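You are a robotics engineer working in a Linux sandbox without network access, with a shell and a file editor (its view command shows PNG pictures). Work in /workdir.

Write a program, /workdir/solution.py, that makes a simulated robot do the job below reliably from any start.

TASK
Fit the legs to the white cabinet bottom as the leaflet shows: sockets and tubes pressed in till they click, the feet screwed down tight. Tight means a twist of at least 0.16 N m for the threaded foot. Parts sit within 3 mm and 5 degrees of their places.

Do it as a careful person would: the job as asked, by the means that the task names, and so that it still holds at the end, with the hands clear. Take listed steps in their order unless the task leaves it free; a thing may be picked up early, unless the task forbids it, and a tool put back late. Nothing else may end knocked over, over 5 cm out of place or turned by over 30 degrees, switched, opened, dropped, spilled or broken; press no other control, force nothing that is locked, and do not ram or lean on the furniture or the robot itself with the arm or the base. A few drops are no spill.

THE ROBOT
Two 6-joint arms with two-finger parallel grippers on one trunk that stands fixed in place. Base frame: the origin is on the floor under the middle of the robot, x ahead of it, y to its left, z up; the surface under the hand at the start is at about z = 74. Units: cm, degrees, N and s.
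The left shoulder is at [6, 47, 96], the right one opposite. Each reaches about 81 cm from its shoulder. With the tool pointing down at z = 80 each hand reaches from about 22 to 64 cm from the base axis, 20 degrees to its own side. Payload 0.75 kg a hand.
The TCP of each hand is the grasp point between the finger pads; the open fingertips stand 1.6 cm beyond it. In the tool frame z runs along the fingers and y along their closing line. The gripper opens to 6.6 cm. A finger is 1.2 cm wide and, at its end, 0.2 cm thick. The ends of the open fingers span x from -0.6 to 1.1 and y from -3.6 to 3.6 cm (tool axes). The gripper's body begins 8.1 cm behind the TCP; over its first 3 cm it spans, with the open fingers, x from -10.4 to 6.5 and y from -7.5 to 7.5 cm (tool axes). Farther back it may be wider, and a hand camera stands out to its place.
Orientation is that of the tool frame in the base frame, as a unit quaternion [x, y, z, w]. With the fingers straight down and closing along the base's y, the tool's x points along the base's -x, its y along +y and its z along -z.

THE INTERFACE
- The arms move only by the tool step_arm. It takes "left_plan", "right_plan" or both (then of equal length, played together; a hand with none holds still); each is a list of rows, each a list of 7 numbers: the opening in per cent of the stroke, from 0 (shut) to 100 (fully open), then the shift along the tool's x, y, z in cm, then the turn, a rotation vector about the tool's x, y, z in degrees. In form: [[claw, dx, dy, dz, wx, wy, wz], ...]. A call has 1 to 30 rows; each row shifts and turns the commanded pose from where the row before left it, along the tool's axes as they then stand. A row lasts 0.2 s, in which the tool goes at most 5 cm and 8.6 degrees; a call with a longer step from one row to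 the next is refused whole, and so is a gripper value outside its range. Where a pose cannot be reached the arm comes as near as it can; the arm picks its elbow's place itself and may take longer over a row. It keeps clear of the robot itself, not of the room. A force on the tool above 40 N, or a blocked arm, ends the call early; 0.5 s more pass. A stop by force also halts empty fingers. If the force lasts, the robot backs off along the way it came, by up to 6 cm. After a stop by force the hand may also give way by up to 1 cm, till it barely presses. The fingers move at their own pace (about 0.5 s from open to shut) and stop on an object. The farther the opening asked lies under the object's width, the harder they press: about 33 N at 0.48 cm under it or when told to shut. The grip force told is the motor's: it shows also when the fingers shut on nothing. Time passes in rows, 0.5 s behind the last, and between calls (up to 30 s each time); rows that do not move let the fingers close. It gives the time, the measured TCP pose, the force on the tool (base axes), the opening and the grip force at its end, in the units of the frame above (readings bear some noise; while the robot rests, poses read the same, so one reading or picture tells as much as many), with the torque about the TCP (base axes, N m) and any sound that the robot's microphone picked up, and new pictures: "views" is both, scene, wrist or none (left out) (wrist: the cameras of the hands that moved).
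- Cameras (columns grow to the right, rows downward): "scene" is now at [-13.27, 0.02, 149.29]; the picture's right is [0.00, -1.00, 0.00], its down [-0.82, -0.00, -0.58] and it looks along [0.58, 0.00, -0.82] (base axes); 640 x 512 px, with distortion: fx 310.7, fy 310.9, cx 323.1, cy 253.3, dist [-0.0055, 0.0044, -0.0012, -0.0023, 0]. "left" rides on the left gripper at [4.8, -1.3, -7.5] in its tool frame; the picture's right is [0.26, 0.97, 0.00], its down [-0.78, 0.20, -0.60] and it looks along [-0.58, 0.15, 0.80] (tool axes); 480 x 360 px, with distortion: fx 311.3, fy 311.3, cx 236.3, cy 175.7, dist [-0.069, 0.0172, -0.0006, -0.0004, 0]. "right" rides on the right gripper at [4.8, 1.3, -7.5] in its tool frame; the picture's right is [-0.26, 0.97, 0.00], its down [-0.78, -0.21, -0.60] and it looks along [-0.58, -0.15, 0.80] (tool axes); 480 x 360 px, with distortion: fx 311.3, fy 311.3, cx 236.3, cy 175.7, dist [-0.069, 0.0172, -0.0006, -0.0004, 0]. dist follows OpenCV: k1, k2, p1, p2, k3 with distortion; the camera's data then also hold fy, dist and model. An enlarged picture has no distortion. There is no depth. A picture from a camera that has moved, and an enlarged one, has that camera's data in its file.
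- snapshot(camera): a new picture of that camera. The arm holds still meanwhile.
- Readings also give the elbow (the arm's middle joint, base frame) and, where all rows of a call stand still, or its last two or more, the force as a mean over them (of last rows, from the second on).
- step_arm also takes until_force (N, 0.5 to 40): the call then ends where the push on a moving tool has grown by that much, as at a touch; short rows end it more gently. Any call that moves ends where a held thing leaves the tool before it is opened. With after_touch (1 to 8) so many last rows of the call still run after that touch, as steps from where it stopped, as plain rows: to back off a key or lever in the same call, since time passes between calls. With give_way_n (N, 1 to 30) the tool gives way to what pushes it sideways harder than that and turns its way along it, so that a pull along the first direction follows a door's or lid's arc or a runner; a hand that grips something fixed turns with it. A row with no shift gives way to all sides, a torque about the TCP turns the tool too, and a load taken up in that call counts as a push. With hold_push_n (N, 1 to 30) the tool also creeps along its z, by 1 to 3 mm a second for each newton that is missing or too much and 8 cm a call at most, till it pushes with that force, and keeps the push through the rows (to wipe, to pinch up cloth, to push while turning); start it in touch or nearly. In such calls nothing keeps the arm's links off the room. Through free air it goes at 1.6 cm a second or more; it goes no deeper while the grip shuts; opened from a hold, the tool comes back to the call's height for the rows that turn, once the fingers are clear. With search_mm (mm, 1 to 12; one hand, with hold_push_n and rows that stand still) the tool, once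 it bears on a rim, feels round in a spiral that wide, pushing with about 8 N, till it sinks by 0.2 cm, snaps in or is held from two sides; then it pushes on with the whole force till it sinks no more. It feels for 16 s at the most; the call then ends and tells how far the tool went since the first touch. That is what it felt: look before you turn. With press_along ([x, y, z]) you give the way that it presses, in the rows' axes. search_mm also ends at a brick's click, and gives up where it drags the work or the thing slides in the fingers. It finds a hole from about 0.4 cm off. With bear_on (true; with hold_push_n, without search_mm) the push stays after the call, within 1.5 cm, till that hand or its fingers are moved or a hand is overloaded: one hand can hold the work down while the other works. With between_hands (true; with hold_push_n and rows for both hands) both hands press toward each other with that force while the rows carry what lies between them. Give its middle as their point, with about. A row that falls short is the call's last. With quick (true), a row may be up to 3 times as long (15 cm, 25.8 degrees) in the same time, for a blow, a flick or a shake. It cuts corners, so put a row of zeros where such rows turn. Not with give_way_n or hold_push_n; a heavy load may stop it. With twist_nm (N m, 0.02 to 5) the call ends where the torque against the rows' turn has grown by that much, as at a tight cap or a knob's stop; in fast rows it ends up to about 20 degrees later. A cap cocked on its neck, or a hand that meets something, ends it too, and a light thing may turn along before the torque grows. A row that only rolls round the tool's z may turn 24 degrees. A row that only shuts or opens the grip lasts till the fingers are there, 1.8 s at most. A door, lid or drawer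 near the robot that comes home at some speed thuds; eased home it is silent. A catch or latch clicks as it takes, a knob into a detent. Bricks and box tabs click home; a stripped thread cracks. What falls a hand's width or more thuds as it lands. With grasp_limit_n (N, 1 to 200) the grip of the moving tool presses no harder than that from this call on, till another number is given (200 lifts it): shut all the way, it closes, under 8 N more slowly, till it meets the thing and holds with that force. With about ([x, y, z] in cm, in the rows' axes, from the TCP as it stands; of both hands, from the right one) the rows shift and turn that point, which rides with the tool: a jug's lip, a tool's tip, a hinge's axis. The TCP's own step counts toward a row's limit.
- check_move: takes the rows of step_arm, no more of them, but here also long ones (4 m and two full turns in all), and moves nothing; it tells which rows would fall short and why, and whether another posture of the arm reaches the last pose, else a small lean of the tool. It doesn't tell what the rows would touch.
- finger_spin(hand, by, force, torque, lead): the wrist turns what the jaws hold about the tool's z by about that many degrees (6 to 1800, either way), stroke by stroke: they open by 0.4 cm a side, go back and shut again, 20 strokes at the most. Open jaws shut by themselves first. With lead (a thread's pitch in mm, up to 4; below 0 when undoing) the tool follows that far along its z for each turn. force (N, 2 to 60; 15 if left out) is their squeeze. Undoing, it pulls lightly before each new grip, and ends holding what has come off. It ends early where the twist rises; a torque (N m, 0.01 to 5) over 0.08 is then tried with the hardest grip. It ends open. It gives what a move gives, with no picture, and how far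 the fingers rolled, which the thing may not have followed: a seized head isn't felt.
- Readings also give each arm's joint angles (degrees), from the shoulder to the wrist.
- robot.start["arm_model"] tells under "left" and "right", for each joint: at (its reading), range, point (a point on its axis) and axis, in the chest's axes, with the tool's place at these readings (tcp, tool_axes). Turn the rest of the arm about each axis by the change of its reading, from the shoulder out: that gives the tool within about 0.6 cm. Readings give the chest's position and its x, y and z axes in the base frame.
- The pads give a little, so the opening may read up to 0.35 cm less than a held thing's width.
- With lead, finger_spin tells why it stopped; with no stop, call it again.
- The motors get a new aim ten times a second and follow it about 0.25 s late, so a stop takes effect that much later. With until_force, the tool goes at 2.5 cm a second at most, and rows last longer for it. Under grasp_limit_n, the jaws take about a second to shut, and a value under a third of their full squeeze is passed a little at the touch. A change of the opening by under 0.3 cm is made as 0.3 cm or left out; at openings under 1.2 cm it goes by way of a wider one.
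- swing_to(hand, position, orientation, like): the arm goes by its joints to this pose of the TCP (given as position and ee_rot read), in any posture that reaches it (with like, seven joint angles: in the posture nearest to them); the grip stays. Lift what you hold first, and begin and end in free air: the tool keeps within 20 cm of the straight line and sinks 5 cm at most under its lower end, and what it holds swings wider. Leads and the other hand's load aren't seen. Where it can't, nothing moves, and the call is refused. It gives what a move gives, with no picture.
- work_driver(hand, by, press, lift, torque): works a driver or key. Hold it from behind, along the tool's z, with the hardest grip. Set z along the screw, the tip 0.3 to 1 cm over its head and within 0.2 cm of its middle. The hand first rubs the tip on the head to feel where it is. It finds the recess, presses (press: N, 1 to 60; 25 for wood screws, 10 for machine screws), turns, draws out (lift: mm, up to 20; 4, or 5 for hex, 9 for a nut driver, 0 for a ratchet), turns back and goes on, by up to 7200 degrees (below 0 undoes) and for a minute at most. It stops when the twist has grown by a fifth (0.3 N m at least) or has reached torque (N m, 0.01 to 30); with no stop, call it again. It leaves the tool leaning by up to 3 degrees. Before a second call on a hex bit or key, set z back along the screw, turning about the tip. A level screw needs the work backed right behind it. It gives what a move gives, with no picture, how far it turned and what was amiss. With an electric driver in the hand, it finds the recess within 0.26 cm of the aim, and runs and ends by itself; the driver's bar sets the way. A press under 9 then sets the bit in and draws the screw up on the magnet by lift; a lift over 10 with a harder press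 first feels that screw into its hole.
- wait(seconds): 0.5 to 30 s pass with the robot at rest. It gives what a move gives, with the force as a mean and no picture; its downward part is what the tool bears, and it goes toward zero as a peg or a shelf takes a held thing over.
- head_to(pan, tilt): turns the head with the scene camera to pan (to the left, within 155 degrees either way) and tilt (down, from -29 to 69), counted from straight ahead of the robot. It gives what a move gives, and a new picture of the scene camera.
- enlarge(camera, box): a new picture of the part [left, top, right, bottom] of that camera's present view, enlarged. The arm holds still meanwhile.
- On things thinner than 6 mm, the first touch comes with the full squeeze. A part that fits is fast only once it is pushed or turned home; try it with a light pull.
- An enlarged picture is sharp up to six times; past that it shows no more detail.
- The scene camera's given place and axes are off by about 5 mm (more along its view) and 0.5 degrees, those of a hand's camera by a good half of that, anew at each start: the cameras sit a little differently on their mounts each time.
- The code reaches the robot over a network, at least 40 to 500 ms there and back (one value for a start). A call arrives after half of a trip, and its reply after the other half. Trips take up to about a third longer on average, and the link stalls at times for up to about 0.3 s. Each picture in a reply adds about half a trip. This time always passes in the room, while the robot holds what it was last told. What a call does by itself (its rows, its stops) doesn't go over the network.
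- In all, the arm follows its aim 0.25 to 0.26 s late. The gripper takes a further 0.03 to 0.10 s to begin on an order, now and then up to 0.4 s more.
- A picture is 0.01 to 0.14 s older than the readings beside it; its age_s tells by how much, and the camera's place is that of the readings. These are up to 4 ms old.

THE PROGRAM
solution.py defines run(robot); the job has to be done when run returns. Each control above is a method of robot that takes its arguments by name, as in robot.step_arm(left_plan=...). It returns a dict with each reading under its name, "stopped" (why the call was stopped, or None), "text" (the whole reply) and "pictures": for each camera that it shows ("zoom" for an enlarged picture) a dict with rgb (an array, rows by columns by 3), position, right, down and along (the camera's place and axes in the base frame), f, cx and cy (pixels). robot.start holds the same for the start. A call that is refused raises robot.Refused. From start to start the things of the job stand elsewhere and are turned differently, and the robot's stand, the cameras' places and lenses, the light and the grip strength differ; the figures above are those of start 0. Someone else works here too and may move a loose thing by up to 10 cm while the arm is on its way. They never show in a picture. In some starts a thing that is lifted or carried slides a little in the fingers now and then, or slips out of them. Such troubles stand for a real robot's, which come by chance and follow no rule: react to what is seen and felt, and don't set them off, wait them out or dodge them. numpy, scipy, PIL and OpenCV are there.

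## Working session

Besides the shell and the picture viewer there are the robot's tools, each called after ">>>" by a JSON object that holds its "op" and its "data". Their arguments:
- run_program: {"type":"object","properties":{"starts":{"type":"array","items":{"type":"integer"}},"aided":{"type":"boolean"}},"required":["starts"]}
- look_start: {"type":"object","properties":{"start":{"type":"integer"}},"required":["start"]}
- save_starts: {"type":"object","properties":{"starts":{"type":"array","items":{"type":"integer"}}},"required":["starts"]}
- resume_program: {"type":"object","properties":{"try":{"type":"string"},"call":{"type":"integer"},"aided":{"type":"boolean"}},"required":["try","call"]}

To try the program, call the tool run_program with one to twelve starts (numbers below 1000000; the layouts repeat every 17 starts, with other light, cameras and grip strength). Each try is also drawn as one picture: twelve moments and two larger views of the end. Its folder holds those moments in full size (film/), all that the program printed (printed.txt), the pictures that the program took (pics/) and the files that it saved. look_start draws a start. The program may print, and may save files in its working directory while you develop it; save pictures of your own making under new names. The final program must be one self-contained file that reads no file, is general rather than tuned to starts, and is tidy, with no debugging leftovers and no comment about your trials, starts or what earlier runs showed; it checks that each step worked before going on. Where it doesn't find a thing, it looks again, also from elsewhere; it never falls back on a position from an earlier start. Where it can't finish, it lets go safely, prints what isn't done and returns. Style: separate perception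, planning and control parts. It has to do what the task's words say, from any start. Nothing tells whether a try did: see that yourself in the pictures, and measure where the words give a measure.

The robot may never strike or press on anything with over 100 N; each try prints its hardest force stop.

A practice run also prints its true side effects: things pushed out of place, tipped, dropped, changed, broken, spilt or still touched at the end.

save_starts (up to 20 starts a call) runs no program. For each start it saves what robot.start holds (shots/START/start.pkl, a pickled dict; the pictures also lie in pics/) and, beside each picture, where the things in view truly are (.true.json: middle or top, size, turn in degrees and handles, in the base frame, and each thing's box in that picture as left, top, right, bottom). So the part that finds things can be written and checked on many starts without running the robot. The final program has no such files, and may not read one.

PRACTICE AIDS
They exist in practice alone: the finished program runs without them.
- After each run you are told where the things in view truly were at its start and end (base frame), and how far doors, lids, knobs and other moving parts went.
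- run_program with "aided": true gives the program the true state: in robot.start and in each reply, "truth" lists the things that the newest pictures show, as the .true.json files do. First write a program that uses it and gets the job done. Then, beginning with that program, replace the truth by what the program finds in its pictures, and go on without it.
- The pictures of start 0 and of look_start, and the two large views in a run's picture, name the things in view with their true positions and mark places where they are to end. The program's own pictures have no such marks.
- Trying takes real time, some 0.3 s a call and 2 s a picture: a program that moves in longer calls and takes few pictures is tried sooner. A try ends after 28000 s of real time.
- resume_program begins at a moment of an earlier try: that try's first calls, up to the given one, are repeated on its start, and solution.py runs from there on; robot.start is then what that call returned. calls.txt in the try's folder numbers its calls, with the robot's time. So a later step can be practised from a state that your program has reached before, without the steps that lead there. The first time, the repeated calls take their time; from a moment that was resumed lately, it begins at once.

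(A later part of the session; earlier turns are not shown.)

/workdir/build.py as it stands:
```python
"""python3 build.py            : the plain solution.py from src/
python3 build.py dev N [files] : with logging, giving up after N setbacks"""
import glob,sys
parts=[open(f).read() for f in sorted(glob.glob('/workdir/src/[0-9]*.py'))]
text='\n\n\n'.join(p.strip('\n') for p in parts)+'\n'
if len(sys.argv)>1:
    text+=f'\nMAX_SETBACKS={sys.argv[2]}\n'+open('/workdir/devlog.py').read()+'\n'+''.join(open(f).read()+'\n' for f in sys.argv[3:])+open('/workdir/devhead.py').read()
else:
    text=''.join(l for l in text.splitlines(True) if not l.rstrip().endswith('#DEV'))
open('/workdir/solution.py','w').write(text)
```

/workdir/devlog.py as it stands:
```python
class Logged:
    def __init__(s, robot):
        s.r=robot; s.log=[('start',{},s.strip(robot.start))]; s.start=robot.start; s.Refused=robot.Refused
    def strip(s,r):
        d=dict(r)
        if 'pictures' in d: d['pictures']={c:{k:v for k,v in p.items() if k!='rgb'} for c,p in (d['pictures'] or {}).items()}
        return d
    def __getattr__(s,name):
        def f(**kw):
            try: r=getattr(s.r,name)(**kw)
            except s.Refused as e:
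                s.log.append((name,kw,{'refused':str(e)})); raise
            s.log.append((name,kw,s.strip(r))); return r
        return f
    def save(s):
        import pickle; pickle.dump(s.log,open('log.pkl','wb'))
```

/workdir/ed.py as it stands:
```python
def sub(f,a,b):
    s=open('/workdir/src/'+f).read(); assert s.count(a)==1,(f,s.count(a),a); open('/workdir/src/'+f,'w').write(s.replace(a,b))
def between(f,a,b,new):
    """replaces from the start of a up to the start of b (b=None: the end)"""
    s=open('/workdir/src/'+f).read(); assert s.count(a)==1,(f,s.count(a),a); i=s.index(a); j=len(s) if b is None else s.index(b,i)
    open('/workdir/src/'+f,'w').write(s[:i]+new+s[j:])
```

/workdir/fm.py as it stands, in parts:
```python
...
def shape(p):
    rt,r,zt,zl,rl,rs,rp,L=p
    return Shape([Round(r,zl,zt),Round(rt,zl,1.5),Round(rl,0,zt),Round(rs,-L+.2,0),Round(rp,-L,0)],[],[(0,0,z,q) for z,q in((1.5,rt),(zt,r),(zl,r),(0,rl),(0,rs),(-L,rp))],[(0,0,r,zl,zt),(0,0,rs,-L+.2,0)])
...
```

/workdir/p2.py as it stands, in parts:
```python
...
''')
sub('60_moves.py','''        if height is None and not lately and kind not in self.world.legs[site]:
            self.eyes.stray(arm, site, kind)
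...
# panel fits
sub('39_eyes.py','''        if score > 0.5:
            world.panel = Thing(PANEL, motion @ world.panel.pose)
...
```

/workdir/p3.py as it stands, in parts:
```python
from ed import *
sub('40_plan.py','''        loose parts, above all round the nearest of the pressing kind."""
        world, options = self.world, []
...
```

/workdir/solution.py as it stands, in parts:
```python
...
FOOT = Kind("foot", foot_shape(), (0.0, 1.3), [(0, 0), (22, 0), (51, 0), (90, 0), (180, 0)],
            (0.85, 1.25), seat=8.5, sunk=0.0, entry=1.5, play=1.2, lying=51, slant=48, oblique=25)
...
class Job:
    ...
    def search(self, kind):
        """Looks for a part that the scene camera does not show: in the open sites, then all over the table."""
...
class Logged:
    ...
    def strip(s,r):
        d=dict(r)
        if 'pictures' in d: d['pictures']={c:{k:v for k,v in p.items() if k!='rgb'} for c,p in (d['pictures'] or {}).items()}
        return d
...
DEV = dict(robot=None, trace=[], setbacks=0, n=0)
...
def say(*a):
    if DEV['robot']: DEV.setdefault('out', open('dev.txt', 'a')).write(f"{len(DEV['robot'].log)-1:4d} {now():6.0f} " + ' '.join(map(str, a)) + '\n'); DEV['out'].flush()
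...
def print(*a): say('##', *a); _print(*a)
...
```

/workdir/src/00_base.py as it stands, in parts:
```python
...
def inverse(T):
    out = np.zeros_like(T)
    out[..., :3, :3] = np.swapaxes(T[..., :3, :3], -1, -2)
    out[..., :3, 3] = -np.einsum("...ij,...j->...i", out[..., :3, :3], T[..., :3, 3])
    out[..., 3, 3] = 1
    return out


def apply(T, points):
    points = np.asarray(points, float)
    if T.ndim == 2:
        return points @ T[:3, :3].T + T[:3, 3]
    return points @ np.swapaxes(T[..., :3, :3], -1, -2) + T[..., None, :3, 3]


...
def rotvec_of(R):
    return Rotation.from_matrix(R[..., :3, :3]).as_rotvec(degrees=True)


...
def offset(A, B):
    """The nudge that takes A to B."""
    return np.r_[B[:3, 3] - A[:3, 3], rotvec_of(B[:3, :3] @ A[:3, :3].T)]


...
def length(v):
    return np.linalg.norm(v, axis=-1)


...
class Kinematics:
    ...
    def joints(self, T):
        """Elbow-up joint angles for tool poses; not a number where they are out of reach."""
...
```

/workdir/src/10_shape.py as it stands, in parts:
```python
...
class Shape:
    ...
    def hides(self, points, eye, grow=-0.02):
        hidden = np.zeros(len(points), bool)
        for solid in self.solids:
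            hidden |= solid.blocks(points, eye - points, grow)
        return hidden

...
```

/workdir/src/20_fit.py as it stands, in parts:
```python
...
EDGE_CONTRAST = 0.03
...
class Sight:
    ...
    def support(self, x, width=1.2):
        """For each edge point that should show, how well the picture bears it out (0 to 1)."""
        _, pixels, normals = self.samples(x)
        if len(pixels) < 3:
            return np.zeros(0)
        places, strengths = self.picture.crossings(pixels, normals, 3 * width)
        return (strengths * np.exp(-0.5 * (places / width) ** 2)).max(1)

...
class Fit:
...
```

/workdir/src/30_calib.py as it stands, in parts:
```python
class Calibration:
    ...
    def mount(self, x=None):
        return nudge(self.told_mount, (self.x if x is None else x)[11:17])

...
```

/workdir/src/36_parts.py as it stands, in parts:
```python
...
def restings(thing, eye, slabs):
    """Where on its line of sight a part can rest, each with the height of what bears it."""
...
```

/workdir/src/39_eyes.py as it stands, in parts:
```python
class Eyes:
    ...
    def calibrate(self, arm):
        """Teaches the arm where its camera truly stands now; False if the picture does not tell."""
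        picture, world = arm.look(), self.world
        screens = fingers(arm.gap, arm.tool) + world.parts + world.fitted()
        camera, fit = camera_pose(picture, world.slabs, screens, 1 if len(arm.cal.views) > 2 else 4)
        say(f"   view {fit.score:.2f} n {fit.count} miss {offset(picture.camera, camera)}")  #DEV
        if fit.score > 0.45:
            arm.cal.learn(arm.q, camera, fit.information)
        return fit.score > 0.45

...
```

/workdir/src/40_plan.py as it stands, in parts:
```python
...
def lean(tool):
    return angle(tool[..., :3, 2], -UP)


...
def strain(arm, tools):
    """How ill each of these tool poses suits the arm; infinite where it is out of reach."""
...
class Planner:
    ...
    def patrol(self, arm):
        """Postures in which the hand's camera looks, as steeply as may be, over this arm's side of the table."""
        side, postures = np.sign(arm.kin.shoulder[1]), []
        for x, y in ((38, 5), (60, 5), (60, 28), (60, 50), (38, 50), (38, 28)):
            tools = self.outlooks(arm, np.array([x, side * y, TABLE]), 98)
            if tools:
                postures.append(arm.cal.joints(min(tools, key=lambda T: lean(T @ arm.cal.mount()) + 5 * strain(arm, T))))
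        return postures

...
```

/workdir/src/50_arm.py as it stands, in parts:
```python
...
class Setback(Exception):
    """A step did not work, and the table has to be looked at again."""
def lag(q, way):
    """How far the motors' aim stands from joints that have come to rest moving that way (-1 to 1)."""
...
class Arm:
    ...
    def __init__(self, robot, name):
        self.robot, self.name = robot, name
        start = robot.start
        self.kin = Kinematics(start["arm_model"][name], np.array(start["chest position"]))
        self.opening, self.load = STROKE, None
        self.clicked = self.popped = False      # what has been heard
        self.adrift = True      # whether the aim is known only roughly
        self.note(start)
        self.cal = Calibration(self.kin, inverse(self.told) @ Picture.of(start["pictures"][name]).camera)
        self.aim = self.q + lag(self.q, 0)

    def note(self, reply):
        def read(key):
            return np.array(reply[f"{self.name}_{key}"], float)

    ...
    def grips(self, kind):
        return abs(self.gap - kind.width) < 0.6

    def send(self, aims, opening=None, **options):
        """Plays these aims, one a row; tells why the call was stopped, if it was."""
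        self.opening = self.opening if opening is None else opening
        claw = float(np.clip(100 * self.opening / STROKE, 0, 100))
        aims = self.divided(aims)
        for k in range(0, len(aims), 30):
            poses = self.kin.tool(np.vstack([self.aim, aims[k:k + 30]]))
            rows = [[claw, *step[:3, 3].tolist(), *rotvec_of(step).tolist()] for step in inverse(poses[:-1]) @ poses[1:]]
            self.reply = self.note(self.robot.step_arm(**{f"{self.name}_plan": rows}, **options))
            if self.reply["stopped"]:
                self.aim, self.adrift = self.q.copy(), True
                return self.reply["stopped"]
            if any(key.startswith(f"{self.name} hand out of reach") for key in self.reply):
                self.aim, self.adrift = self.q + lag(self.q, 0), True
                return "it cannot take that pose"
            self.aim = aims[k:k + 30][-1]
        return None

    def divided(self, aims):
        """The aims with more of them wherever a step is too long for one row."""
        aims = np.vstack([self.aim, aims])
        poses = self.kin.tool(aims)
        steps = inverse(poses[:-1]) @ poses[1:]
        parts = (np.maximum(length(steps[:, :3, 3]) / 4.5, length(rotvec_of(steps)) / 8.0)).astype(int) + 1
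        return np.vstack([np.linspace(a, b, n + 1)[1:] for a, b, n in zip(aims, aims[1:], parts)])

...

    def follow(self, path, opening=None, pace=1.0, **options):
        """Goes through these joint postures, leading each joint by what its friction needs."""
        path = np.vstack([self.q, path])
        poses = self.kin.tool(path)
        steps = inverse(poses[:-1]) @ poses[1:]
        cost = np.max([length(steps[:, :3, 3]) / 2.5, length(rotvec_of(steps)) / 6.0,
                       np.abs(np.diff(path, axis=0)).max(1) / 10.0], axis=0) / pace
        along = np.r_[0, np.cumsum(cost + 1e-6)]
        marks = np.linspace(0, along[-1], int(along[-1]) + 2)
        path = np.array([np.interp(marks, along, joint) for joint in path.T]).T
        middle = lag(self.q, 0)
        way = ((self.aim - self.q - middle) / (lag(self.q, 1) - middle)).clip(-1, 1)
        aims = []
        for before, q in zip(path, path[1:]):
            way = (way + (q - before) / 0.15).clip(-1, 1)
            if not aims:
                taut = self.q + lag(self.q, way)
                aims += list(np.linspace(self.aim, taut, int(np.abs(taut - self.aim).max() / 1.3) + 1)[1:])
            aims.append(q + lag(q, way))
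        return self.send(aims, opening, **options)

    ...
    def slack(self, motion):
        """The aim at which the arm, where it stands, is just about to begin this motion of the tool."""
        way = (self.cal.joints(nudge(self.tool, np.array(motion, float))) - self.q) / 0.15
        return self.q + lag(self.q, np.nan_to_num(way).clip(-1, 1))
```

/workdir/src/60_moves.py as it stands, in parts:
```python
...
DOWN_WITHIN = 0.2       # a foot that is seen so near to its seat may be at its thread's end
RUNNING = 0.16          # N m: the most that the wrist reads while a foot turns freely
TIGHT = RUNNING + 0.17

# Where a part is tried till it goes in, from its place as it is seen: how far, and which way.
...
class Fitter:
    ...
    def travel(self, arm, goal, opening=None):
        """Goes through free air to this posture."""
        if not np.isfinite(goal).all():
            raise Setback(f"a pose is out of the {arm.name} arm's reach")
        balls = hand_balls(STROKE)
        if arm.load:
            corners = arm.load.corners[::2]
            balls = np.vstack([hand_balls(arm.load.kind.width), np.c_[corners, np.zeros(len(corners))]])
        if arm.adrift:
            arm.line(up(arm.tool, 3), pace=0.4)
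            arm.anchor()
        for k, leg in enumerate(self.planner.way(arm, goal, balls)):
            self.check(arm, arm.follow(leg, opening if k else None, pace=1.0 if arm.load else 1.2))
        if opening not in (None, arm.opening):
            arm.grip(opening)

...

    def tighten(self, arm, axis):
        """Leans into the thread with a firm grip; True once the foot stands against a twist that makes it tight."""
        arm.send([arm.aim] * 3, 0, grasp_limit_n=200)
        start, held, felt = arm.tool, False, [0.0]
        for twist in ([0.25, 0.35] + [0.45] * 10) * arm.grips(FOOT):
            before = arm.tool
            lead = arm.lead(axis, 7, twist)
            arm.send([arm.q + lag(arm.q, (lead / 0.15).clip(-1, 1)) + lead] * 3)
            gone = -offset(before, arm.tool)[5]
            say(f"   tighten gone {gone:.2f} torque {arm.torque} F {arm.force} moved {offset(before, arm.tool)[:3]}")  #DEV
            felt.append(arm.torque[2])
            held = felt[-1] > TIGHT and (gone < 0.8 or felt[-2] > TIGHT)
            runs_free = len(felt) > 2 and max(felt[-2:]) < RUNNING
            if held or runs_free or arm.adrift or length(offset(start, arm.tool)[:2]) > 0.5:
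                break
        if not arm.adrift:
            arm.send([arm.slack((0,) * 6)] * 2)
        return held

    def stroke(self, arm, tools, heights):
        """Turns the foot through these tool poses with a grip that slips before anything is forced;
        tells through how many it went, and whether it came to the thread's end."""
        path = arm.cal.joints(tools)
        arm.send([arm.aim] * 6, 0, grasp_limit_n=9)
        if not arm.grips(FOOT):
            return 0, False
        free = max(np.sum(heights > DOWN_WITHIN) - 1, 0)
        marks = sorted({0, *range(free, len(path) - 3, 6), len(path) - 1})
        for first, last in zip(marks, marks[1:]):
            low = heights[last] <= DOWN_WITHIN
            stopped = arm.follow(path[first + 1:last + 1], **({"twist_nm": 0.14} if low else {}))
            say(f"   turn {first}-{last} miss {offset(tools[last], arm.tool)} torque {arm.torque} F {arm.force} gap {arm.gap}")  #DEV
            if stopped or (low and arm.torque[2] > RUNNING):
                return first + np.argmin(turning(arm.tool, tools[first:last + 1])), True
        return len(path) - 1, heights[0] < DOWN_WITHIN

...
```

```bash
cd /workdir; cat src/10_shape.py src/17_hand.py src/20_fit.py src/30_calib.py src/36_parts.py
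```

```text
# ======================================================================================
# Shapes
# ======================================================================================


class Round:
    """An upright cylinder, bored from above down to `floor` if `bore` is given."""

    def __init__(self, radius, low, high, bore=0.0, floor=0.0, at=(0.0, 0.0)):
        self.radius, self.low, self.high, self.bore, self.floor = radius, low, high, bore, floor
        self.at = np.array(at, float)

    def _span(self, start, way, radius, low, high):
        p, d = start[:, :2] - self.at, way[:, :2]
        a, b = np.sum(d * d, 1) + 1e-12, np.sum(p * d, 1)
        root = np.sqrt(np.maximum(b * b - a * (np.sum(p * p, 1) - radius ** 2), 0))
        rise = np.where(np.abs(way[:, 2]) < 1e-9, 1e-9, way[:, 2])
        t0, t1 = (low - start[:, 2]) / rise, (high - start[:, 2]) / rise
        return (np.maximum(np.maximum((-b - root) / a, np.minimum(t0, t1)), 0),
                np.minimum(np.minimum((-b + root) / a, np.maximum(t0, t1)), 1))

    def blocks(self, start, way, grow):
        enter, leave = self._span(start, way, self.radius + grow, self.low - grow, self.high + grow)
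        inside = leave - enter
        if self.bore:
            a, b = self._span(start, way, self.bore - grow, self.floor + grow, self.high + 1)
            inside = inside - np.maximum(np.minimum(leave, b) - np.maximum(enter, a), 0)
        return inside > 1e-7

    def distance(self, points):
        out = length(points[..., :2] - self.at) - self.radius
        along = np.abs(points[..., 2] - (self.low + self.high) / 2) - (self.high - self.low) / 2
        return np.hypot(np.maximum(out, 0), np.maximum(along, 0)) + np.minimum(np.maximum(out, along), 0)

    def corners(self):
        a = np.linspace(0, 2 * np.pi, 24, endpoint=False)
        ring = self.at + self.radius * np.c_[np.cos(a), np.sin(a)]
        return np.vstack([np.c_[ring, np.full(24, z)] for z in (self.low, self.high)])


class Block:
    """The convex hull of some points."""

    def __init__(self, points):
        self.points = np.array(points, float)
        self.planes = np.unique(ConvexHull(self.points).equations.round(5) + 0.0, axis=0)

    @classmethod
    def box(cls, xs, ys, zs):
        return cls(list(itertools.product(xs, ys, zs)))

    def blocks(self, start, way, grow):
        outside = start @ self.planes[:, :3].T + self.planes[:, 3] - grow
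        rate = way @ self.planes[:, :3].T
        t = -outside / np.where(np.abs(rate) < 1e-9, 1e-9, rate)
        return np.where(rate > -1e-9, t, 1).min(1).clip(max=1) > np.where(rate <= -1e-9, t, 0).max(1)

    def distance(self, points):
        return (points @ self.planes[:, :3].T + self.planes[:, 3]).max(-1)

    def corners(self):
        return self.points


class Shape:
    """A thing's solids, and the edges by which it is recognised, in its own frame.

    lines: pairs of points; rings: (x, y, z, radius); walls, whose outline shows: (x, y, radius, low, high).
    """

    def __init__(self, solids, lines=(), rings=(), walls=()):
        self.solids, self.lines, self.rings, self.walls = solids, list(lines), list(rings), list(walls)
        self.corners = np.vstack([s.corners() for s in solids])

    def hides(self, points, eye, grow=-0.02):
        hidden = np.zeros(len(points), bool)
        for solid in self.solids:
            hidden |= solid.blocks(points, eye - points, grow)
        return hidden

    def distance(self, points):
        return np.min([s.distance(points) for s in self.solids], axis=0)

    def edges(self, eye, step):
        """Points on the edges that can be seen from the eye, and the edges' directions there."""
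        lines = list(self.lines)
        for x, y, radius, low, high in self.walls:
            to_eye = eye[:2] - (x, y)
            if length(to_eye) > 1.2 * radius:
                a = np.arctan2(to_eye[1], to_eye[0]) + np.array([1, -1]) * np.arccos(radius / length(to_eye))
                lines += [((u, v, low), (u, v, high)) for u, v in (x, y) + radius * np.c_[np.cos(a), np.sin(a)]]
        points, ways = [], []
        for a, b in np.array(lines, float).reshape(-1, 2, 3):
            n = max(int(length(b - a) / step), 1)
            points.append(a + (np.arange(n)[:, None] + 0.5) / n * (b - a))
            ways.append(np.tile(unit(b - a), (n, 1)))
        for x, y, z, radius in self.rings:
            a = np.linspace(0, 2 * np.pi, max(int(2 * np.pi * radius / step), 14), endpoint=False)
            points.append(np.c_[x + radius * np.cos(a), y + radius * np.sin(a), np.full(len(a), z)])
            ways.append(np.c_[-np.sin(a), np.cos(a), np.zeros(len(a))])
        points, ways = np.vstack(points), np.vstack(ways)
        seen = ~self.hides(points, eye) & (length(np.cross(ways, unit(points - eye))) > 0.3)
        return points[seen], ways[seen]


def outline(x, y, z):
    corners = [(x, y, z), (-x, y, z), (-x, -y, z), (x, -y, z)]
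    return list(zip(corners, corners[1:] + corners[:1]))


def slab(x, y, thickness, holes):
    """A drilled board; its frame lies in the middle of its top face."""
    uprights = [((u, v, 0), (u, v, -thickness)) for u in (x, -x) for v in (y, -y)]
    return Shape([Block.box((-x, x), (-y, y), (-thickness, 0))],
                 outline(x, y, 0) + outline(x, y, -thickness) + uprights,
                 [(u, v, 0, radius) for u, v, radius in holes])

# ======================================================================================
# The hand (tool frame, cm)
# ======================================================================================

STROKE = 6.6
PINCH = np.array([0.2, 0.0, 0.7])       # where a part's axis is held between the pads
LENS = np.array([4.8, 1.3, -7.5])       # where the camera sits, on one side or the other

# A finger's sections: z, least and greatest x, and how far its two faces lie outside the gap.
FINGER = np.array([(1.55, -0.35, 0.85, 0.0, 0.18), (-1.0, -1.25, 1.35, 0.05, 1.33), (-3.5, -2.15, 1.9, 0.45, 2.45),
                   (-4.8, -2.7, 2.8, 0.6, 2.8), (-7.0, -2.7, 2.8, 0.6, 2.8)])

# Balls that hold the rail, the camera, the motor's housing and the wrist, with room to spare: x, y, z, radius.
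BODY = np.array([(x, y, -8.7, 2.3) for x in (-2.0, 1.4) for y in (-6.2, -3, 0, 3, 6.2)]
                + [(4.9, y, -8.1, 2.1) for y in (-1.3, 1.3)] + [(3.5, 0, -11, 3.2)]
                + [(x, 0, z, 3.2) for x in (-5.5, -9.0) for z in (-11.2, -13)]
                + [(0, 0, z, 4.8) for z in (-13, -16.5, -20)])

# The robot's deck and shoulders (base frame), from which its arms keep away by themselves, with room to spare.
ROBOT = [Thing(Shape([solid]), np.eye(4)) for solid in (
    Block.box((-30, 19), (-80, 80), (0, 86)), Round(13, 0, 102, at=(6, 47)), Round(13, 0, 102, at=(6, -47)))]


def finger_points(gap, side, heights):
    sections = np.array([np.interp(heights, FINGER[::-1, 0], column[::-1]) for column in FINGER.T]).T
    return np.array([(x, side * (gap / 2 + y), z) for z, low, high, inner, outer in sections
                     for x in (low, (low + high) / 2, high) for y in (inner, outer)])


def fingers(gap, tool):
    return [Thing(Shape([Block(finger_points(gap, side, FINGER[:, 0]))]), tool) for side in (-1, 1)]


@cache
def hand_balls(gap):
    points = np.vstack([finger_points(gap, side, (1.55, 0.9, 0.2, -0.7, -1.9, -3.3, -4.8, -6.5)) for side in (-1, 1)])
    return np.vstack([np.c_[points, np.zeros(len(points))], BODY])


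def room(poses, balls, things, floor=TABLE, within=3.0):
    """For each pose, the least distance of the balls that ride on it from the table and the things."""
    points = apply(poses, balls[:, :3]).reshape(-1, 3)
    radii = np.resize(balls[:, 3], len(points))
    gaps = points[:, 2] - floor - radii
    low, high = (points - radii[:, None] - within).T.copy(), (points + radii[:, None] + within).T.copy()
    for thing in things:
        least, most = thing.corners.min(0), thing.corners.max(0)
        near = np.flatnonzero((low[1] < most[1]) & (high[1] > least[1]) & (low[2] < most[2])
                              & (low[0] < most[0]) & (high[0] > least[0]))
        gaps[near] = np.minimum(gaps[near], thing.distance(points[near]) - radii[near])
    return gaps.reshape(poses.shape[:-2] + (len(balls),)).min(-1).clip(max=within)

# ======================================================================================
# Perception: pictures, and shapes fitted to their edges
# ======================================================================================


EDGE_CONTRAST = 0.03


class Picture:
    """A picture without distortion, and the pose of its camera."""

    def __init__(self, rgb, focal, centre, camera):
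        self.rgb = rgb.astype(np.float32)
        self.focal, self.centre, self.camera = np.array(focal, float), np.array(centre, float), camera
        self.size = np.array(rgb.shape[1::-1])
        self._edge_maps = {}

    @classmethod
    def of(cls, raw):
        focal, centre = (raw["f"], raw.get("fy", raw["f"])), (raw["cx"], raw["cy"])
        rgb = np.ascontiguousarray(raw["rgb"], dtype=np.uint8)
        if raw.get("dist") is not None:
            K = np.array([[focal[0], 0, centre[0]], [0, focal[1], centre[1]], [0, 0, 1.0]])
            maps = cv2.initUndistortRectifyMap(K, np.array(raw["dist"], float), None, K, rgb.shape[1::-1], cv2.CV_32F)
            rgb = cv2.remap(rgb, *maps, cv2.INTER_CUBIC, borderMode=cv2.BORDER_REPLICATE)
        axes = np.array([raw["right"], raw["down"], raw["along"]], float).T
        return cls(rgb, focal, centre, pose(Rotation.from_matrix(axes).as_matrix(), raw["position"]))

    @property
    def eye(self):
        return self.camera[:3, 3]

    def project(self, points):
        """The pixels of points in the room."""
        return self.pixels(apply(inverse(self.camera), points))

    def ground(self, pixels, z):
        """The points at height z that these pixels show."""
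        ways = self.rays(pixels) @ self.camera[:3, :3].T
        return self.eye + ways * (z - self.eye[2]) / ways[..., 2:]

    def silhouette(self, things):
        mask = np.zeros(self.rgb.shape[:2], np.uint8)
        for thing in things:
            for solid in thing.shape.solids:
                hull = cv2.convexHull(np.round(8 * self.project(apply(thing.pose, solid.corners()))).astype(np.int32))
                cv2.fillConvexPoly(mask, hull, 1, shift=3)
        return mask.astype(bool)

    def pixels(self, points):
        return points[..., :2] / np.maximum(points[..., 2:], 0.5) * self.focal + self.centre

    def rays(self, pixels):
        flat = (np.asarray(pixels, float) - self.centre) / self.focal
        return np.concatenate([flat, np.ones(flat.shape[:-1] + (1,))], -1)

    def inside(self, pixels, margin=3):
        return np.all((pixels >= margin) & (pixels < self.size - margin), axis=-1)

    def colours(self, pixels):
        return cv2.remap(self.rgb, pixels.astype(np.float32), None, cv2.INTER_LINEAR,
                         borderMode=cv2.BORDER_REPLICATE)

    def crossings(self, pixels, normals, reach, keep=4):
        """Offsets and strengths (0 to 1) of the clearest edges along each normal."""
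        s = np.arange(-np.ceil(reach) - 3, np.ceil(reach) + 3.1, 0.5)
        across = pixels[:, None] + s[:, None] * normals[:, None]
        along = normals[:, None, ::-1] * (1, -1)
        profile = sum(self.colours(across + k * along) for k in (-2, -1, 0, 1, 2)) / 5
        slope = np.sqrt(np.mean((2 * gaussian_filter1d(profile, 1.6, axis=1, order=1)) ** 2, -1))
        contrast = slope / (profile.mean(-1) + 30) / EDGE_CONTRAST
        before, here, after = slope[:, :-2], slope[:, 1:-1], slope[:, 2:]
        peak = (here > before) & (here >= after) & (np.abs(s[1:-1]) <= reach)
        strength = np.where(peak, (contrast ** 2 / (1 + contrast ** 2))[:, 1:-1], 0)
        place = s[1:-1] + (0.25 * (after - before) / np.maximum(2 * here - before - after, 1e-6)).clip(-0.5, 0.5)
        best = np.argsort(-strength, axis=1)[:, :keep]
        return np.take_along_axis(place, best, 1), np.take_along_axis(strength, best, 1)

    def edge_maps(self, spread):
        """For each of eight directions, how near (on the scale of `spread` pixels) such an edge is."""
        if spread not in self._edge_maps:
            smooth = cv2.GaussianBlur(self.rgb, (0, 0), 1.1)
            gx, gy = (cv2.Sobel(smooth, cv2.CV_32F, a, 1 - a, scale=0.125) for a in (1, 0))
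            xx, yy, xy = (gx * gx).mean(-1), (gy * gy).mean(-1), (gx * gy).mean(-1)
            contrast = (xx + yy) / ((smooth.mean(-1) + 30) * EDGE_CONTRAST) ** 2
            direction = np.arctan2(2 * xy, xx - yy) / 2
            disc = cv2.getStructuringElement(cv2.MORPH_ELLIPSE, (2 * (spread // 2) + 1,) * 2)
            maps = [contrast / (1 + contrast) * np.cos(direction - k * np.pi / 8) ** 12 for k in range(8)]
            self._edge_maps[spread] = np.array([cv2.GaussianBlur(cv2.dilate(m.astype(np.float32), disc), (0, 0),
                                                                 spread / 3) for m in maps])
        return self._edge_maps[spread]


def direction_index(vectors, turned=0):
    """Which of a picture's eight edge maps belongs to these normals."""
    return np.round((heading(vectors) + turned) / 22.5).astype(int) % 8


@dataclass
class Sight:
    """A shape in a picture. `place` gives its pose in the camera's frame for the unknowns of a fit;
    `screens` are other shapes, with their poses in the camera's frame, that may stand in the way."""
    picture: Picture
    shape: Shape
    place: object
    screens: list = field(default_factory=list)
    spacing: float = 5.0

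    def samples(self, x):
        """Edge points (own frame) that should show, with their pixels and their normals in the picture."""
        T = self.place(x)
        eye = inverse(T)[:3, 3]
        points, ways = self.shape.edges(eye, self.spacing * length(eye) / self.picture.focal[0])
        seen = apply(T, points)
        keep = (seen[:, 2] > 2) & self.picture.inside(self.picture.pixels(seen))
        for shape, S in self.screens:
            to_screen = inverse(S)
            keep[keep] = ~shape.hides(apply(to_screen, seen[keep]), to_screen[:3, 3], 0.06)
        points, ways = points[keep], ways[keep]
        pixels = self.picture.pixels(apply(T, points))
        along = unit(self.picture.pixels(apply(T, points + 0.01 * ways)) - pixels)
        return points, pixels, along[:, ::-1] * (1, -1)

    def linearise(self, x, reach):
        points, pixels, normals = self.samples(x)
        if len(points) < 3:
            return np.zeros((0, len(x))), np.zeros((0, 4)), np.zeros((0, 4))
        moved = [self.picture.pixels(apply(self.place(x + 1e-3 * e), points)) for e in np.eye(len(x))]
        slopes = np.sum((np.array(moved) - pixels) * normals, -1).T / 1e-3
        return (slopes,) + self.picture.crossings(pixels, normals, reach)

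    def support(self, x, width=1.2):
        """For each edge point that should show, how well the picture bears it out (0 to 1)."""
        _, pixels, normals = self.samples(x)
        if len(pixels) < 3:
            return np.zeros(0)
        places, strengths = self.picture.crossings(pixels, normals, 3 * width)
        return (strengths * np.exp(-0.5 * (places / width) ** 2)).max(1)

    def slide(self, x, radius, spread):
        """The shift in the picture at which the edges match best, and that match (0 to 1)."""
        _, pixels, normals = self.samples(x)
        if len(pixels) < 8:
            return np.zeros(2), 0.0
        pick = slice(None, None, 1 + len(pixels) // 300)
        pixels, normals = pixels[pick], normals[pick]
        maps = self.picture.edge_maps(spread)
        kind = direction_index(normals)
        steps = np.arange(-radius, radius + 1, max(spread // 2, 1))
        shifts = np.stack(np.meshgrid(steps, steps), -1).reshape(-1, 2)
        at = np.round(pixels + shifts[:, None]).astype(int)
        fits = self.picture.inside(at, 0)
        at = at.clip(0, self.picture.size - 1)
        match = np.where(fits, maps[kind, at[..., 1], at[..., 0]], 0.25).mean(1)
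        best = np.argmax(match - 0.03 * (length(shifts) / radius) ** 2)
        return shifts[best].astype(float), float(match[best])


@dataclass
class Fit:
    x: np.ndarray
    information: np.ndarray     # what the edges alone say, as an inverse covariance
    covariance: np.ndarray
    score: float
    count: int


def fit_edges(sights, doubt, start=None, reaches=(10, 5, 3, 2)):
    """The unknowns, expected at zero within `doubt`, that lay the shapes' edges on the pictures' edges."""
    doubt = np.asarray(doubt, float)
    prior = np.diag(doubt ** -2.0) if doubt.ndim == 1 else np.linalg.inv(doubt)
    x = np.zeros(len(prior)) if start is None else np.array(start, float)
    information = 0 * prior
    for reach in reaches:
        slopes, places, strengths = (np.vstack(a) for a in zip(*[s.linearise(x, reach) for s in sights]))
        step = np.zeros(len(x))
        for width in np.geomspace(reach / 2, max(reach / 5, 0.6), 6):
            share = strengths * np.exp(-0.5 * ((places - (slopes @ step)[:, None]) / width) ** 2)
            share /= (share.sum(1, keepdims=True) + 0.15) * max(2.0, 2 * width) ** 2
            information = slopes.T @ (share.sum(1)[:, None] * slopes)
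            step = np.linalg.solve(information + prior, slopes.T @ (share * places).sum(1) - prior @ x)
        x = x + step
    support = np.concatenate([s.support(x) for s in sights])
    return Fit(x, information, np.linalg.inv(information + prior), float(support.sum() / (len(support) + 5)),
               len(support))



class Calibration:
    """How an arm and its camera truly stand, as against what the motors tell.

    Unknowns: six joint offsets, shift and tilt of the arm's foot, shift and turn of the camera on its mount.
    """

    DOUBT = np.array([1, 0.5, 0.5, 3, 3, 3] + [0.9, 0.9, 0.4, 0.3, 0.3] + [0.35] * 6)

    def __init__(self, kinematics, mount):
        self.kin, self.told_mount = kinematics, mount
        self.forget()

    def forget(self):
        self.x, self.views = np.zeros(len(self.DOUBT)), []

    def foot(self, x=None):
        x = self.x if x is None else x
        return shift(self.kin.shoulder + x[6:9]) @ pose(spin([x[9], x[10], 0])) @ shift(-self.kin.shoulder)

    def mount(self, x=None):
        return nudge(self.told_mount, (self.x if x is None else x)[11:17])

    def tool(self, q, x=None):
        x = self.x if x is None else x
        return self.foot(x) @ self.kin.tool(q + x[:6])

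    def camera(self, q, x=None):
        return self.tool(q, x) @ self.mount(x)

    def joints(self, T):
        return self.kin.joints(inverse(self.foot()) @ T) - self.x[:6]

    def learn(self, q, camera, information):
        """Takes in one more true pose of the camera."""
        spread = np.linalg.inv(information + 1e-3 * np.eye(6)) + np.diag([0.03] * 3 + [0.06] * 3) ** 2
        self.views.append((q, camera, np.linalg.cholesky(np.linalg.inv(spread)).T))

        def misses(x):
            return np.concatenate([w @ offset(self.camera(q, x), T) for q, T, w in self.views] + [x / self.DOUBT])

        self.x = least_squares(misses, self.x, loss="soft_l1", x_scale=self.DOUBT, max_nfev=25).x
def ray_doubt(ray, across, along, turning):
    """The covariance of a nudge that is less sure along the line of sight."""
    ray = unit(ray)
    doubt = np.eye(6) * turning ** 2
    doubt[:3, :3] = across ** 2 * np.eye(3) + (along ** 2 - across ** 2) * np.outer(ray, ray)
    return doubt


def lowered(thing, eye, drop):
    """The thing moved along the line of sight till it stands that much lower."""
    ray = thing.middle - eye
    return thing.moved(np.r_[ray * -drop / ray[2], 0, 0, 0])


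def restings(thing, eye, slabs):
    """Where on its line of sight a part can rest, each with the height of what bears it."""
    lowest, found = thing.corners[:, 2].min(), []
    for slab_ in slabs:
        top = slab_.middle[2]
        drops = [lowest - top]
        if slab_.shape is BOARD and thing.tilt < 10:
            drops = [thing.pose[2, 3] + thing.kind.sunk - top]
        found += [t for t in (lowered(thing, eye, drop) for drop in drops) if slab_.covers(t.middle)]
    low = lowered(thing, eye, lowest - TABLE)
    if all(s.distance(apply(low.pose, low.kind.inner)).min() > -0.6 for s in slabs):
        found.append(low)
    return found


class PartFinder:
    """Explains the grey and black patches of an overview, one after another, as parts."""

    SURE, LIKELY = 1.05, 0.58

    def __init__(self, overview, slabs, fixed, table):
        self.view, self.slabs, self.fixed = overview.picture, slabs, list(fixed)
        view, bright = self.view, overview.brightness
        panel = view.silhouette(slabs[:1])
        rows, columns = np.indices(panel.shape)
        self.grey = overview.grey * (table.inside(view.ground(np.stack([columns, rows], -1), TABLE + 1)) > -1)
        self.grey *= ramp(bright, 1.45, 1.25)
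        self.grey *= np.where(panel, ramp(bright / np.percentile(bright[panel], 70), 0.85, 0.7), 1)
        self.likeness = {k: self.grey * ramp(bright, k.tones[0] - 0.1, k.tones[0] + 0.05)
                         * ramp(bright, k.tones[1] + 0.1, k.tones[1] - 0.1) for k in KINDS}
        self.taken = view.silhouette(self.fixed)
        self.scores = {}

    def rate(self, thing):
        """The evidence for a part after it is fitted to the edges, and the part so fitted."""
        view = self.view
        screens = [s for s in self.slabs + self.fixed if length(s.middle - thing.middle) < 24]
        sight = sight_of(view, thing, lambda x: x, screens, 3.0)
        fit = fit_edges([sight], ray_doubt(thing.middle - view.eye, 0.5, 0.05, 8.0), reaches=(6, 4, 3, 2))
        thing, support = thing.moved(fit.x), sight.support(fit.x)
        gain = 2.2 * self.likeness[thing.kind] - 1.2
        for screen in screens:
            to_screen = inverse(screen.pose)
            if screen.shape.hides(apply(to_screen @ thing.pose, thing.kind.inner), apply(to_screen, view.eye)).sum() > 2:
                gain = np.where(view.silhouette([screen]), gain.clip(min=-0.2), gain)
        covered = view.silhouette([thing])
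        if (covered & ~self.taken).sum() < 0.25 * covered.sum():
            return 0.0, thing
        area = gain[covered & ~self.taken].sum() / PIXELS_A_CM ** 2
        edges = support.sum() / (len(support) + 35)
        return 1.2 * edges + min(area / 60, 0.65, 1.5 * edges) - 0.1 * (thing.tilt > 110), thing

    def guesses(self, seed, count=7):
        """The kinds, attitudes and places near this pixel that match best."""
        view, steps = self.view, np.arange(-39, 40, 3)
        shifts = np.stack(np.meshgrid(steps, steps), -1).reshape(-1, 2)
        near = tuple((seed + shifts).clip(0, view.size - 1).T[::-1])
        shifts = shifts[self.grey[near] > 0.3]
        middle, ranked = view.ground(seed, TABLE + 2.5), []
        for kind in KINDS:
            if self.likeness[kind][near].sum() < 0.2 * len(shifts):
                continue
            maps = np.concatenate([view.edge_maps(4), (np.where(self.taken, 0.4, self.likeness[kind]))[None]])
            for attitude in kind.attitudes:
                thing = kind.at(middle, attitude)
                inner = apply(thing.pose, kind.inner)
                inner = view.project(inner[inner[:, 2] > thing.pose[2, 3] + kind.sunk] if thing.tilt < 1 else inner)
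                _, pixels, normals = sight_of(view, thing, lambda x: x, spacing=6.0).samples(np.zeros(6))
                at = (np.round(np.vstack([pixels, inner])).astype(int) + shifts[:, None]).clip(0, view.size - 1)
                found = maps[np.r_[direction_index(normals), [8] * len(inner)], at[..., 1], at[..., 0]]
                match = found[:, :len(pixels)].sum(1) / (len(pixels) + 12) + found[:, len(pixels):].mean(1)
                ranked.append((match.max() + 0.08 * (thing.tilt < 1), kind, attitude, shifts[np.argmax(match)]))
        ranked.sort(key=lambda entry: -entry[0])
        best = [e for kind in KINDS for e in [e for e in ranked if e[1] is kind][:count] if e[0] > ranked[0][0] - 0.3]
        return [kind.at(view.ground(seed + d, middle[2]), attitude) for _, kind, attitude, d in best]

    def accept(self, score, thing):
        thing = min(restings(thing, self.view.eye, self.slabs) or [thing], key=lambda t: length(t.middle - thing.middle))
        self.scores[thing] = score
        self.taken |= self.view.silhouette([thing])

    def explain(self, least):
        tried = np.zeros(self.taken.shape, np.uint8)
        while True:
            left = (self.grey > 0.6) & (cv2.dilate(self.taken.astype(np.uint8), np.ones((5, 5))) == 0)
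            left = cv2.morphologyEx(left.astype(np.uint8), cv2.MORPH_CLOSE, np.ones((3, 3)))
            depth = cv2.distanceTransform(left, cv2.DIST_L2, 3) * (tried == 0)
            seed = np.array(np.unravel_index(np.argmax(depth), depth.shape))[::-1]
            if depth.max() < 0.85 * PIXELS_A_CM:
                return
            rated = [self.rate(t) for guess in self.guesses(seed) for t in restings(guess, self.view.eye, self.slabs)]
            rated = [pair for pair in rated if all(length(pair[1].middle - t.middle) > 2.5 for t in self.scores)]
            score, thing = max(rated, key=lambda pair: pair[0], default=(0, None))
            if score > least:
                self.accept(score, thing)
            cv2.circle(tried, seed.tolist(), int(max(depth.max(), 15 if score > least else 30)), 1, -1)

    def find(self, expected=()):
        """The loose parts, best first. Those that are expected are tried at their places first."""
        for score, thing in map(self.rate, expected):
            if score > self.SURE:
                self.accept(score, thing)
        self.explain(self.SURE)
        self.explain(self.LIKELY)
        return sorted(self.scores, key=lambda thing: -self.scores[thing])
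```

```bash
cd /workdir; cp -r src old/src8; cat > p4.py <<'EOF'
from ed import *
between('60_moves.py','''    def tighten(self, arm, axis):''','''    def stroke(self''','''    def tighten(self, arm, axis):
        """Leans into the thread with a firm grip, a degree or two at a time, till the foot comes to its stop;
        True if it has then taken a twist that makes it tight."""
        arm.send([arm.aim] * 3, 0, grasp_limit_n=200)
        start, felt = arm.tool, [0.0]
        for twist in ([0.25, 0.35] + [0.4] * 24) * arm.grips(FOOT):
            lead = arm.lead(axis, 7, twist)
            arm.send([arm.q + lag(arm.q, (lead / 0.15).clip(-1, 1)) + lead] * 3)
            felt.append(arm.torque[2])
            gone = offset(start, arm.tool)
            say(f"   tighten torque {arm.torque} F {arm.force} gone {gone}")  #DEV
            runs_free = len(felt) > 2 and max(felt[-2:]) < RUNNING
            if felt[-1] > STOP or runs_free or arm.adrift or length(gone[:2]) > 0.5 or -gone[5] > 26:
                break
        if not arm.adrift:
            arm.send([arm.slack((0,) * 6)] * 2)
        return felt[-1] > STOP or min(felt[-2:]) > RUNNING + TIGHT

''')
sub('60_moves.py','''RUNNING = 0.16          # N m: the most that the wrist reads while a foot turns freely
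TIGHT = RUNNING + 0.17
''','''TIGHT = 0.16            # N m: the twist that the task asks for
RUNNING = 0.16          # the most that the wrist reads, through its friction, while a foot turns freely
STOP = 0.42             # what it reads when a foot is well past tight and at its stop
''')
bar='# '+'='*86+'\n'
def head(f,title):
    s=open('src/'+f).read().lstrip('\n'); open('src/'+f,'w').write(bar+'# '+title+'\n'+bar+'\n\n'+s)
head('30_calib.py','Perception: where the arms truly are')
head('36_parts.py','Perception: the loose parts')
head('39_eyes.py','Perception: keeping the world up to date')
s=open('src/00_base.py').read()
open('src/00_base.py','w').write('''"""Fits four legs to the cabinet bottom (the "panel"): first all sockets, then the tubes, then the feet.

Perception fits the known shapes of the things to the edges in the pictures, and calibrates both arms by them.
Planning chooses hand, grasp and way for each part, with a new grasp on the table where one will not do.
Control draws the panel into easy reach, presses sockets and tubes in till they click, screws the feet down till
they are tight, and slides the panel back. The table is looked at anew after every step.
"""

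'''+s)
sub('20_fit.py','''    covariance: np.ndarray
    score: float
    count: int
''','''    score: float
''')
sub('20_fit.py','''    return Fit(x, information, np.linalg.inv(information + prior), float(support.sum() / (len(support) + 5)),
               len(support))
''','''    return Fit(x, information, float(support.sum() / (len(support) + 5)))
''')
sub('39_eyes.py',' n {fit.count}','')
sub('50_arm.py','''        self.note(start)
''','''        self.reply = self.note(start)
''')
sub('20_fit.py','''# ======================================================================================


EDGE_CONTRAST''','''# ======================================================================================

EDGE_CONTRAST''')
EOF
grep -n "covariance\|\.count" src/*.py; python3 p4.py; python3 build.py; cat > lint.py <<'EOF'
import ast,re,collections
s=open('solution.py').read(); t=ast.parse(s)
words=collections.Counter(re.findall(r'[A-Za-z_]\w*',s))
for n in ast.walk(t):
    if isinstance(n,(ast.FunctionDef,ast.ClassDef)) and words[n.name]<2: print('unused def',n.name)
    if isinstance(n,ast.alias) and words[n.asname or n.name]<2: print('unused import',n.name)
for n in t.body:
    if isinstance(n,ast.Assign):
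        for m in ast.walk(n.targets[0]):
            if isinstance(m,ast.Name) and words[m.id]<2: print('unused const',m.id)
for f in ast.walk(t):
    if isinstance(f,ast.FunctionDef):
        st={m.id for m in ast.walk(f) if isinstance(m,ast.Name) and isinstance(m.ctx,ast.Store)}|{a.arg for a in f.args.args}
        ld={m.id for m in ast.walk(f) if isinstance(m,ast.Name) and isinstance(m.ctx,ast.Load)}
        for v in st-ld-{'_','self','cls'}: print('unused local',f.name,v)
attrs=collections.Counter(m.attr for m in ast.walk(t) if isinstance(m,ast.Attribute) and isinstance(m.ctx,ast.Load))
for m in ast.walk(t):
    if isinstance(m,ast.Attribute) and isinstance(m.ctx,ast.Store) and not attrs[m.attr]: print('unread attr',m.attr)
    if isinstance(m,ast.AnnAssign) and not attrs[m.target.id]: print('unread field',m.target.id)
import builtins
defined={m.id for m in ast.walk(t) if isinstance(m,ast.Name) and isinstance(m.ctx,ast.Store)}|{m.name for m in ast.walk(t) if isinstance(m,(ast.FunctionDef,ast.ClassDef,ast.ExceptHandler))}|{m.arg for m in ast.walk(t) if isinstance(m,ast.arg)}|{m.asname or m.name for m in ast.walk(t) if isinstance(m,ast.alias)}|set(dir(builtins))
print('undefined',{m.id for m in ast.walk(t) if isinstance(m,ast.Name)}-defined)
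for i,l in enumerate(s.splitlines(),1):
    if len(l)>120: print(i,len(l),l.strip()[:60])
    if re.search(r'\bDEV\b|say\(|trace\(|truth|open\(',l): print('leftover',i,l)
print(len(s.splitlines()),'lines')
EOF
python3 lint.py
```

```text
src/20_fit.py:163:    information: np.ndarray     # what the edges alone say, as an inverse covariance
src/20_fit.py:164:    covariance: np.ndarray
src/36_parts.py:2:    """The covariance of a nudge that is less sure along the line of sight."""
src/39_eyes.py:78:        say(f"   view {fit.score:.2f} n {fit.count} miss {offset(picture.camera, camera)}")  #DEV
undefined set()
1050 121 if screen.shape.hides(apply(to_screen @ thing.pose, thing.ki
1084 121 thing = min(restings(thing, self.view.eye, self.slabs) or [t
1765 121 postures.append(arm.cal.joints(min(tools, key=lambda T: lean
1931 121 rows = [[claw, *step[:3, 3].tolist(), *rotvec_of(step).tolis
2643 lines
```

```bash
cd /workdir; cat > p5.py <<'EOF'
from ed import *
sub('36_parts.py','''            to_screen = inverse(screen.pose)
            if screen.shape.hides(apply(to_screen @ thing.pose, thing.kind.inner), apply(to_screen, view.eye)).sum() > 2:
''','''            to_screen = inverse(screen.pose)
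            inner = apply(to_screen @ thing.pose, thing.kind.inner)
            if screen.shape.hides(inner, apply(to_screen, view.eye)).sum() > 2:
''')
sub('36_parts.py','''        thing = min(restings(thing, self.view.eye, self.slabs) or [thing], key=lambda t: length(t.middle - thing.middle))
''','''        rests = restings(thing, self.view.eye, self.slabs)
        thing = min(rests, key=lambda rest: length(rest.middle - thing.middle), default=thing)
''')
sub('40_plan.py','''                postures.append(arm.cal.joints(min(tools, key=lambda T: lean(T @ arm.cal.mount()) + 5 * strain(arm, T))))
''','''                steepest = min(tools, key=lambda T: lean(T @ arm.cal.mount()) + 5 * strain(arm, T))
                postures.append(arm.cal.joints(steepest))
''')
sub('50_arm.py','''            rows = [[claw, *step[:3, 3].tolist(), *rotvec_of(step).tolist()] for step in inverse(poses[:-1]) @ poses[1:]]
''','''            steps = inverse(poses[:-1]) @ poses[1:]
            rows = [[claw, *step[:3, 3].tolist(), *rotvec_of(step).tolist()] for step in steps]
''')
sub('50_arm.py','''        path = np.vstack([self.q, path])
        poses''','''        path = np.vstack([self.q, path])
        self.demand(path)
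        poses''')
sub('50_arm.py','''    def follow(self, path''','''    def demand(self, postures):
        if not np.isfinite(postures).all():
            raise Setback(f"a pose is out of the {self.name} arm's reach")

    def follow(self, path''')
sub('60_moves.py','''        if not np.isfinite(goal).all():
            raise Setback(f"a pose is out of the {arm.name} arm's reach")
''','''        arm.demand(goal)
''')
EOF
python3 p5.py; sed -i 's/demand/insist_on_reach/' src/50_arm.py src/60_moves.py; sed -i 's/insist_on_reach/check_reach/' src/50_arm.py src/60_moves.py; python3 build.py; python3 lint.py; head -c 1500 runs/030_start66/calls.txt; cat t3.py | head -30
```

```text
undefined set()
2651 lines
1 1.7 s step_arm
2 2.7 s swing_to
3 5.2 s step_arm
4 6.3 s swing_to
5 7.6 s head_to
6 8.1 s enlarge
7 8.5 s enlarge
8 8.9 s enlarge
9 43.8 s step_arm
10 44.8 s step_arm
11 48.9 s step_arm
12 49.8 s step_arm
13 53.0 s step_arm
14 53.9 s step_arm
15 57.5 s step_arm
16 58.4 s step_arm
17 61.8 s step_arm
18 62.7 s step_arm
19 68.0 s step_arm
20 69.0 s step_arm
21 72.7 s step_arm
22 73.7 s step_arm
23 76.3 s step_arm
24 77.3 s step_arm
25 81.1 s step_arm
26 82.1 s step_arm
27 86.6 s step_arm
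28 87.7 s swing_to
29 87.9 s enlarge
30 88.3 s enlarge
31 88.8 s enlarge
32 101.7 s step_arm
33 102.7 s step_arm
34 109.4 s step_arm
35 110.3 s step_arm
36 115.0 s step_arm
37 116.0 s step_arm
38 120.0 s step_arm
39 120.9 s step_arm
40 123.7 s step_arm
41 124.6 s step_arm
42 129.7 s step_arm
43 130.7 s step_arm
44 133.3 s step_arm
45 134.3 s step_arm
46 137.2 s step_arm
47 138.2 s step_arm
48 142.8 s step_arm
49 143.8 s step_arm
50 151.1 s step_arm
51 152.5 s step_arm
52 153.5 s swing_to
53 153.7 s enlarge
54 154.2 s enlarge
55 154.5 s enlarge
56 170.6 s step_arm
57 172.2 s step_arm
58 173.2 s step_arm
59 176.1 s step_arm
60 177.9 s step_arm
61 179.4 s step_arm
62 181.0 s step_arm
63 182.0 s step_arm
64 183.2 s step_arm
65 185.9 s step_arm
66 187.2 s step_arm
67 188.1 s step_arm
68 190.0 s step_arm
69 190.9 s swing_to
70 191.9 s step_arm
71 193.6 s step_arm
72 194.5 s step_arm
73 195.9 s step_arm
74 197.1 s step_arm
75 198.1 s step_arm
76 199.4 s step_arm
77 200.7 s step_arm
78 201.8 s step_ar# regression of find_part on wrist looks with truth
from dev import *
import multiprocessing as mp
NAMES={'socket':'leg socket','tube':'leg tube','foot':'threaded foot'}
def one(d):
    R=Run(d); out=[]
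    for t in R.T:
        if t['label']!='part': continue
        kind=KN[t['kind']]; exp=part(kind,t['expected'])
        tr=[x for x in R.truth(t['n']) if x['name']==NAMES[kind.name]]
        if not tr: continue
        tr=min(tr,key=lambda x:length(exp.middle-x['centre']))
        scr=[thing_of(*b) for b in t['screens']]; scr=[s for s in scr if not(s.kind and length(s.middle-exp.middle)<2)]
        old=thing_of(*t['things'][0]); t0=time.time()
        seen,score=find_part(R.pic(t),exp,scr,[s for s in scr if s.shape in (PANEL,BOARD)])
        bad=abs(seen.tilt-tr['tilt'])>6 or abs(seen.middle[2]-tr['centre'][2])>.45
        badold=abs(old.tilt-tr['tilt'])>9 or abs(old.middle[2]-tr['centre'][2])>.45
        out.append((bad,badold,f"{d[5:]} {t['n']} {kind.name} true {tr['centre']} {tr['tilt']} | exp {exp.tilt:.0f} | old {old.middle-tr['centre']} {old.tilt:.0f} | new {seen.middle-tr['centre']} {seen.tilt:.0f} s {score:.2f} flip {angle(seen.pose[:3,2],old.pose[:3,2]):.0f} t {time.time()-t0:.1f}",angle(seen.pose[:3,2],old.pose[:3,2])>20))
    return out
ds=[d for p in sys.argv[1:] for d in sorted(glob.glob(f'runs/0{p}_*')) if os.path.exists(d+'/trace.pkl')]
with mp.Pool(2) as P: res=sum(P.map(one,ds,1),[])
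for b,bo,s,f in res:
    if b or bo or f: print('BAD' if b else 'ok ',s)
print(len(res),'bad',sum(r[0] for r in res),'old bad',sum(r[1] for r in res))
```

```bash
cd /workdir; python3 build.py dev 16; python3 -c "import ast;ast.parse(open('solution.py').read())"; OMP_NUM_THREADS=1 python3 t2.py 0 7
```

```text
7 12 OK r1 <[-9.  -1.5  8. ] home [-9.  -1.5  8. ]>  l1 l1 l7Upr0 S <[ 0.  -1.5  0. ] home [-9. -3.  8.]> R1.0!r19nUpr0 S <[0.  7.5 0. ] home [-9.   4.5  8. ]> l9 R1.0r19Upl0 R1.5r23nUpr0 r5v51[305,0] r7v63[310,0] r12v78Upr0v32[310,0] S <[ 8.  -4.5 -8. ] home [-1.  0.  0.]> r1v43[310,0] 
0 12 OK l0 <[-10.   0.   0.] home [-10.   0.   0.]>  l0 l7Upr0 l3 r25Lpl12Upl0 r0 l0 l2 r8v33Upl1v43[310,0] r2v31[310,0] r4v41[310,0] S <[9. 0. 0.] home [-1.  0.  0.]> r0v33[310,0] 
```

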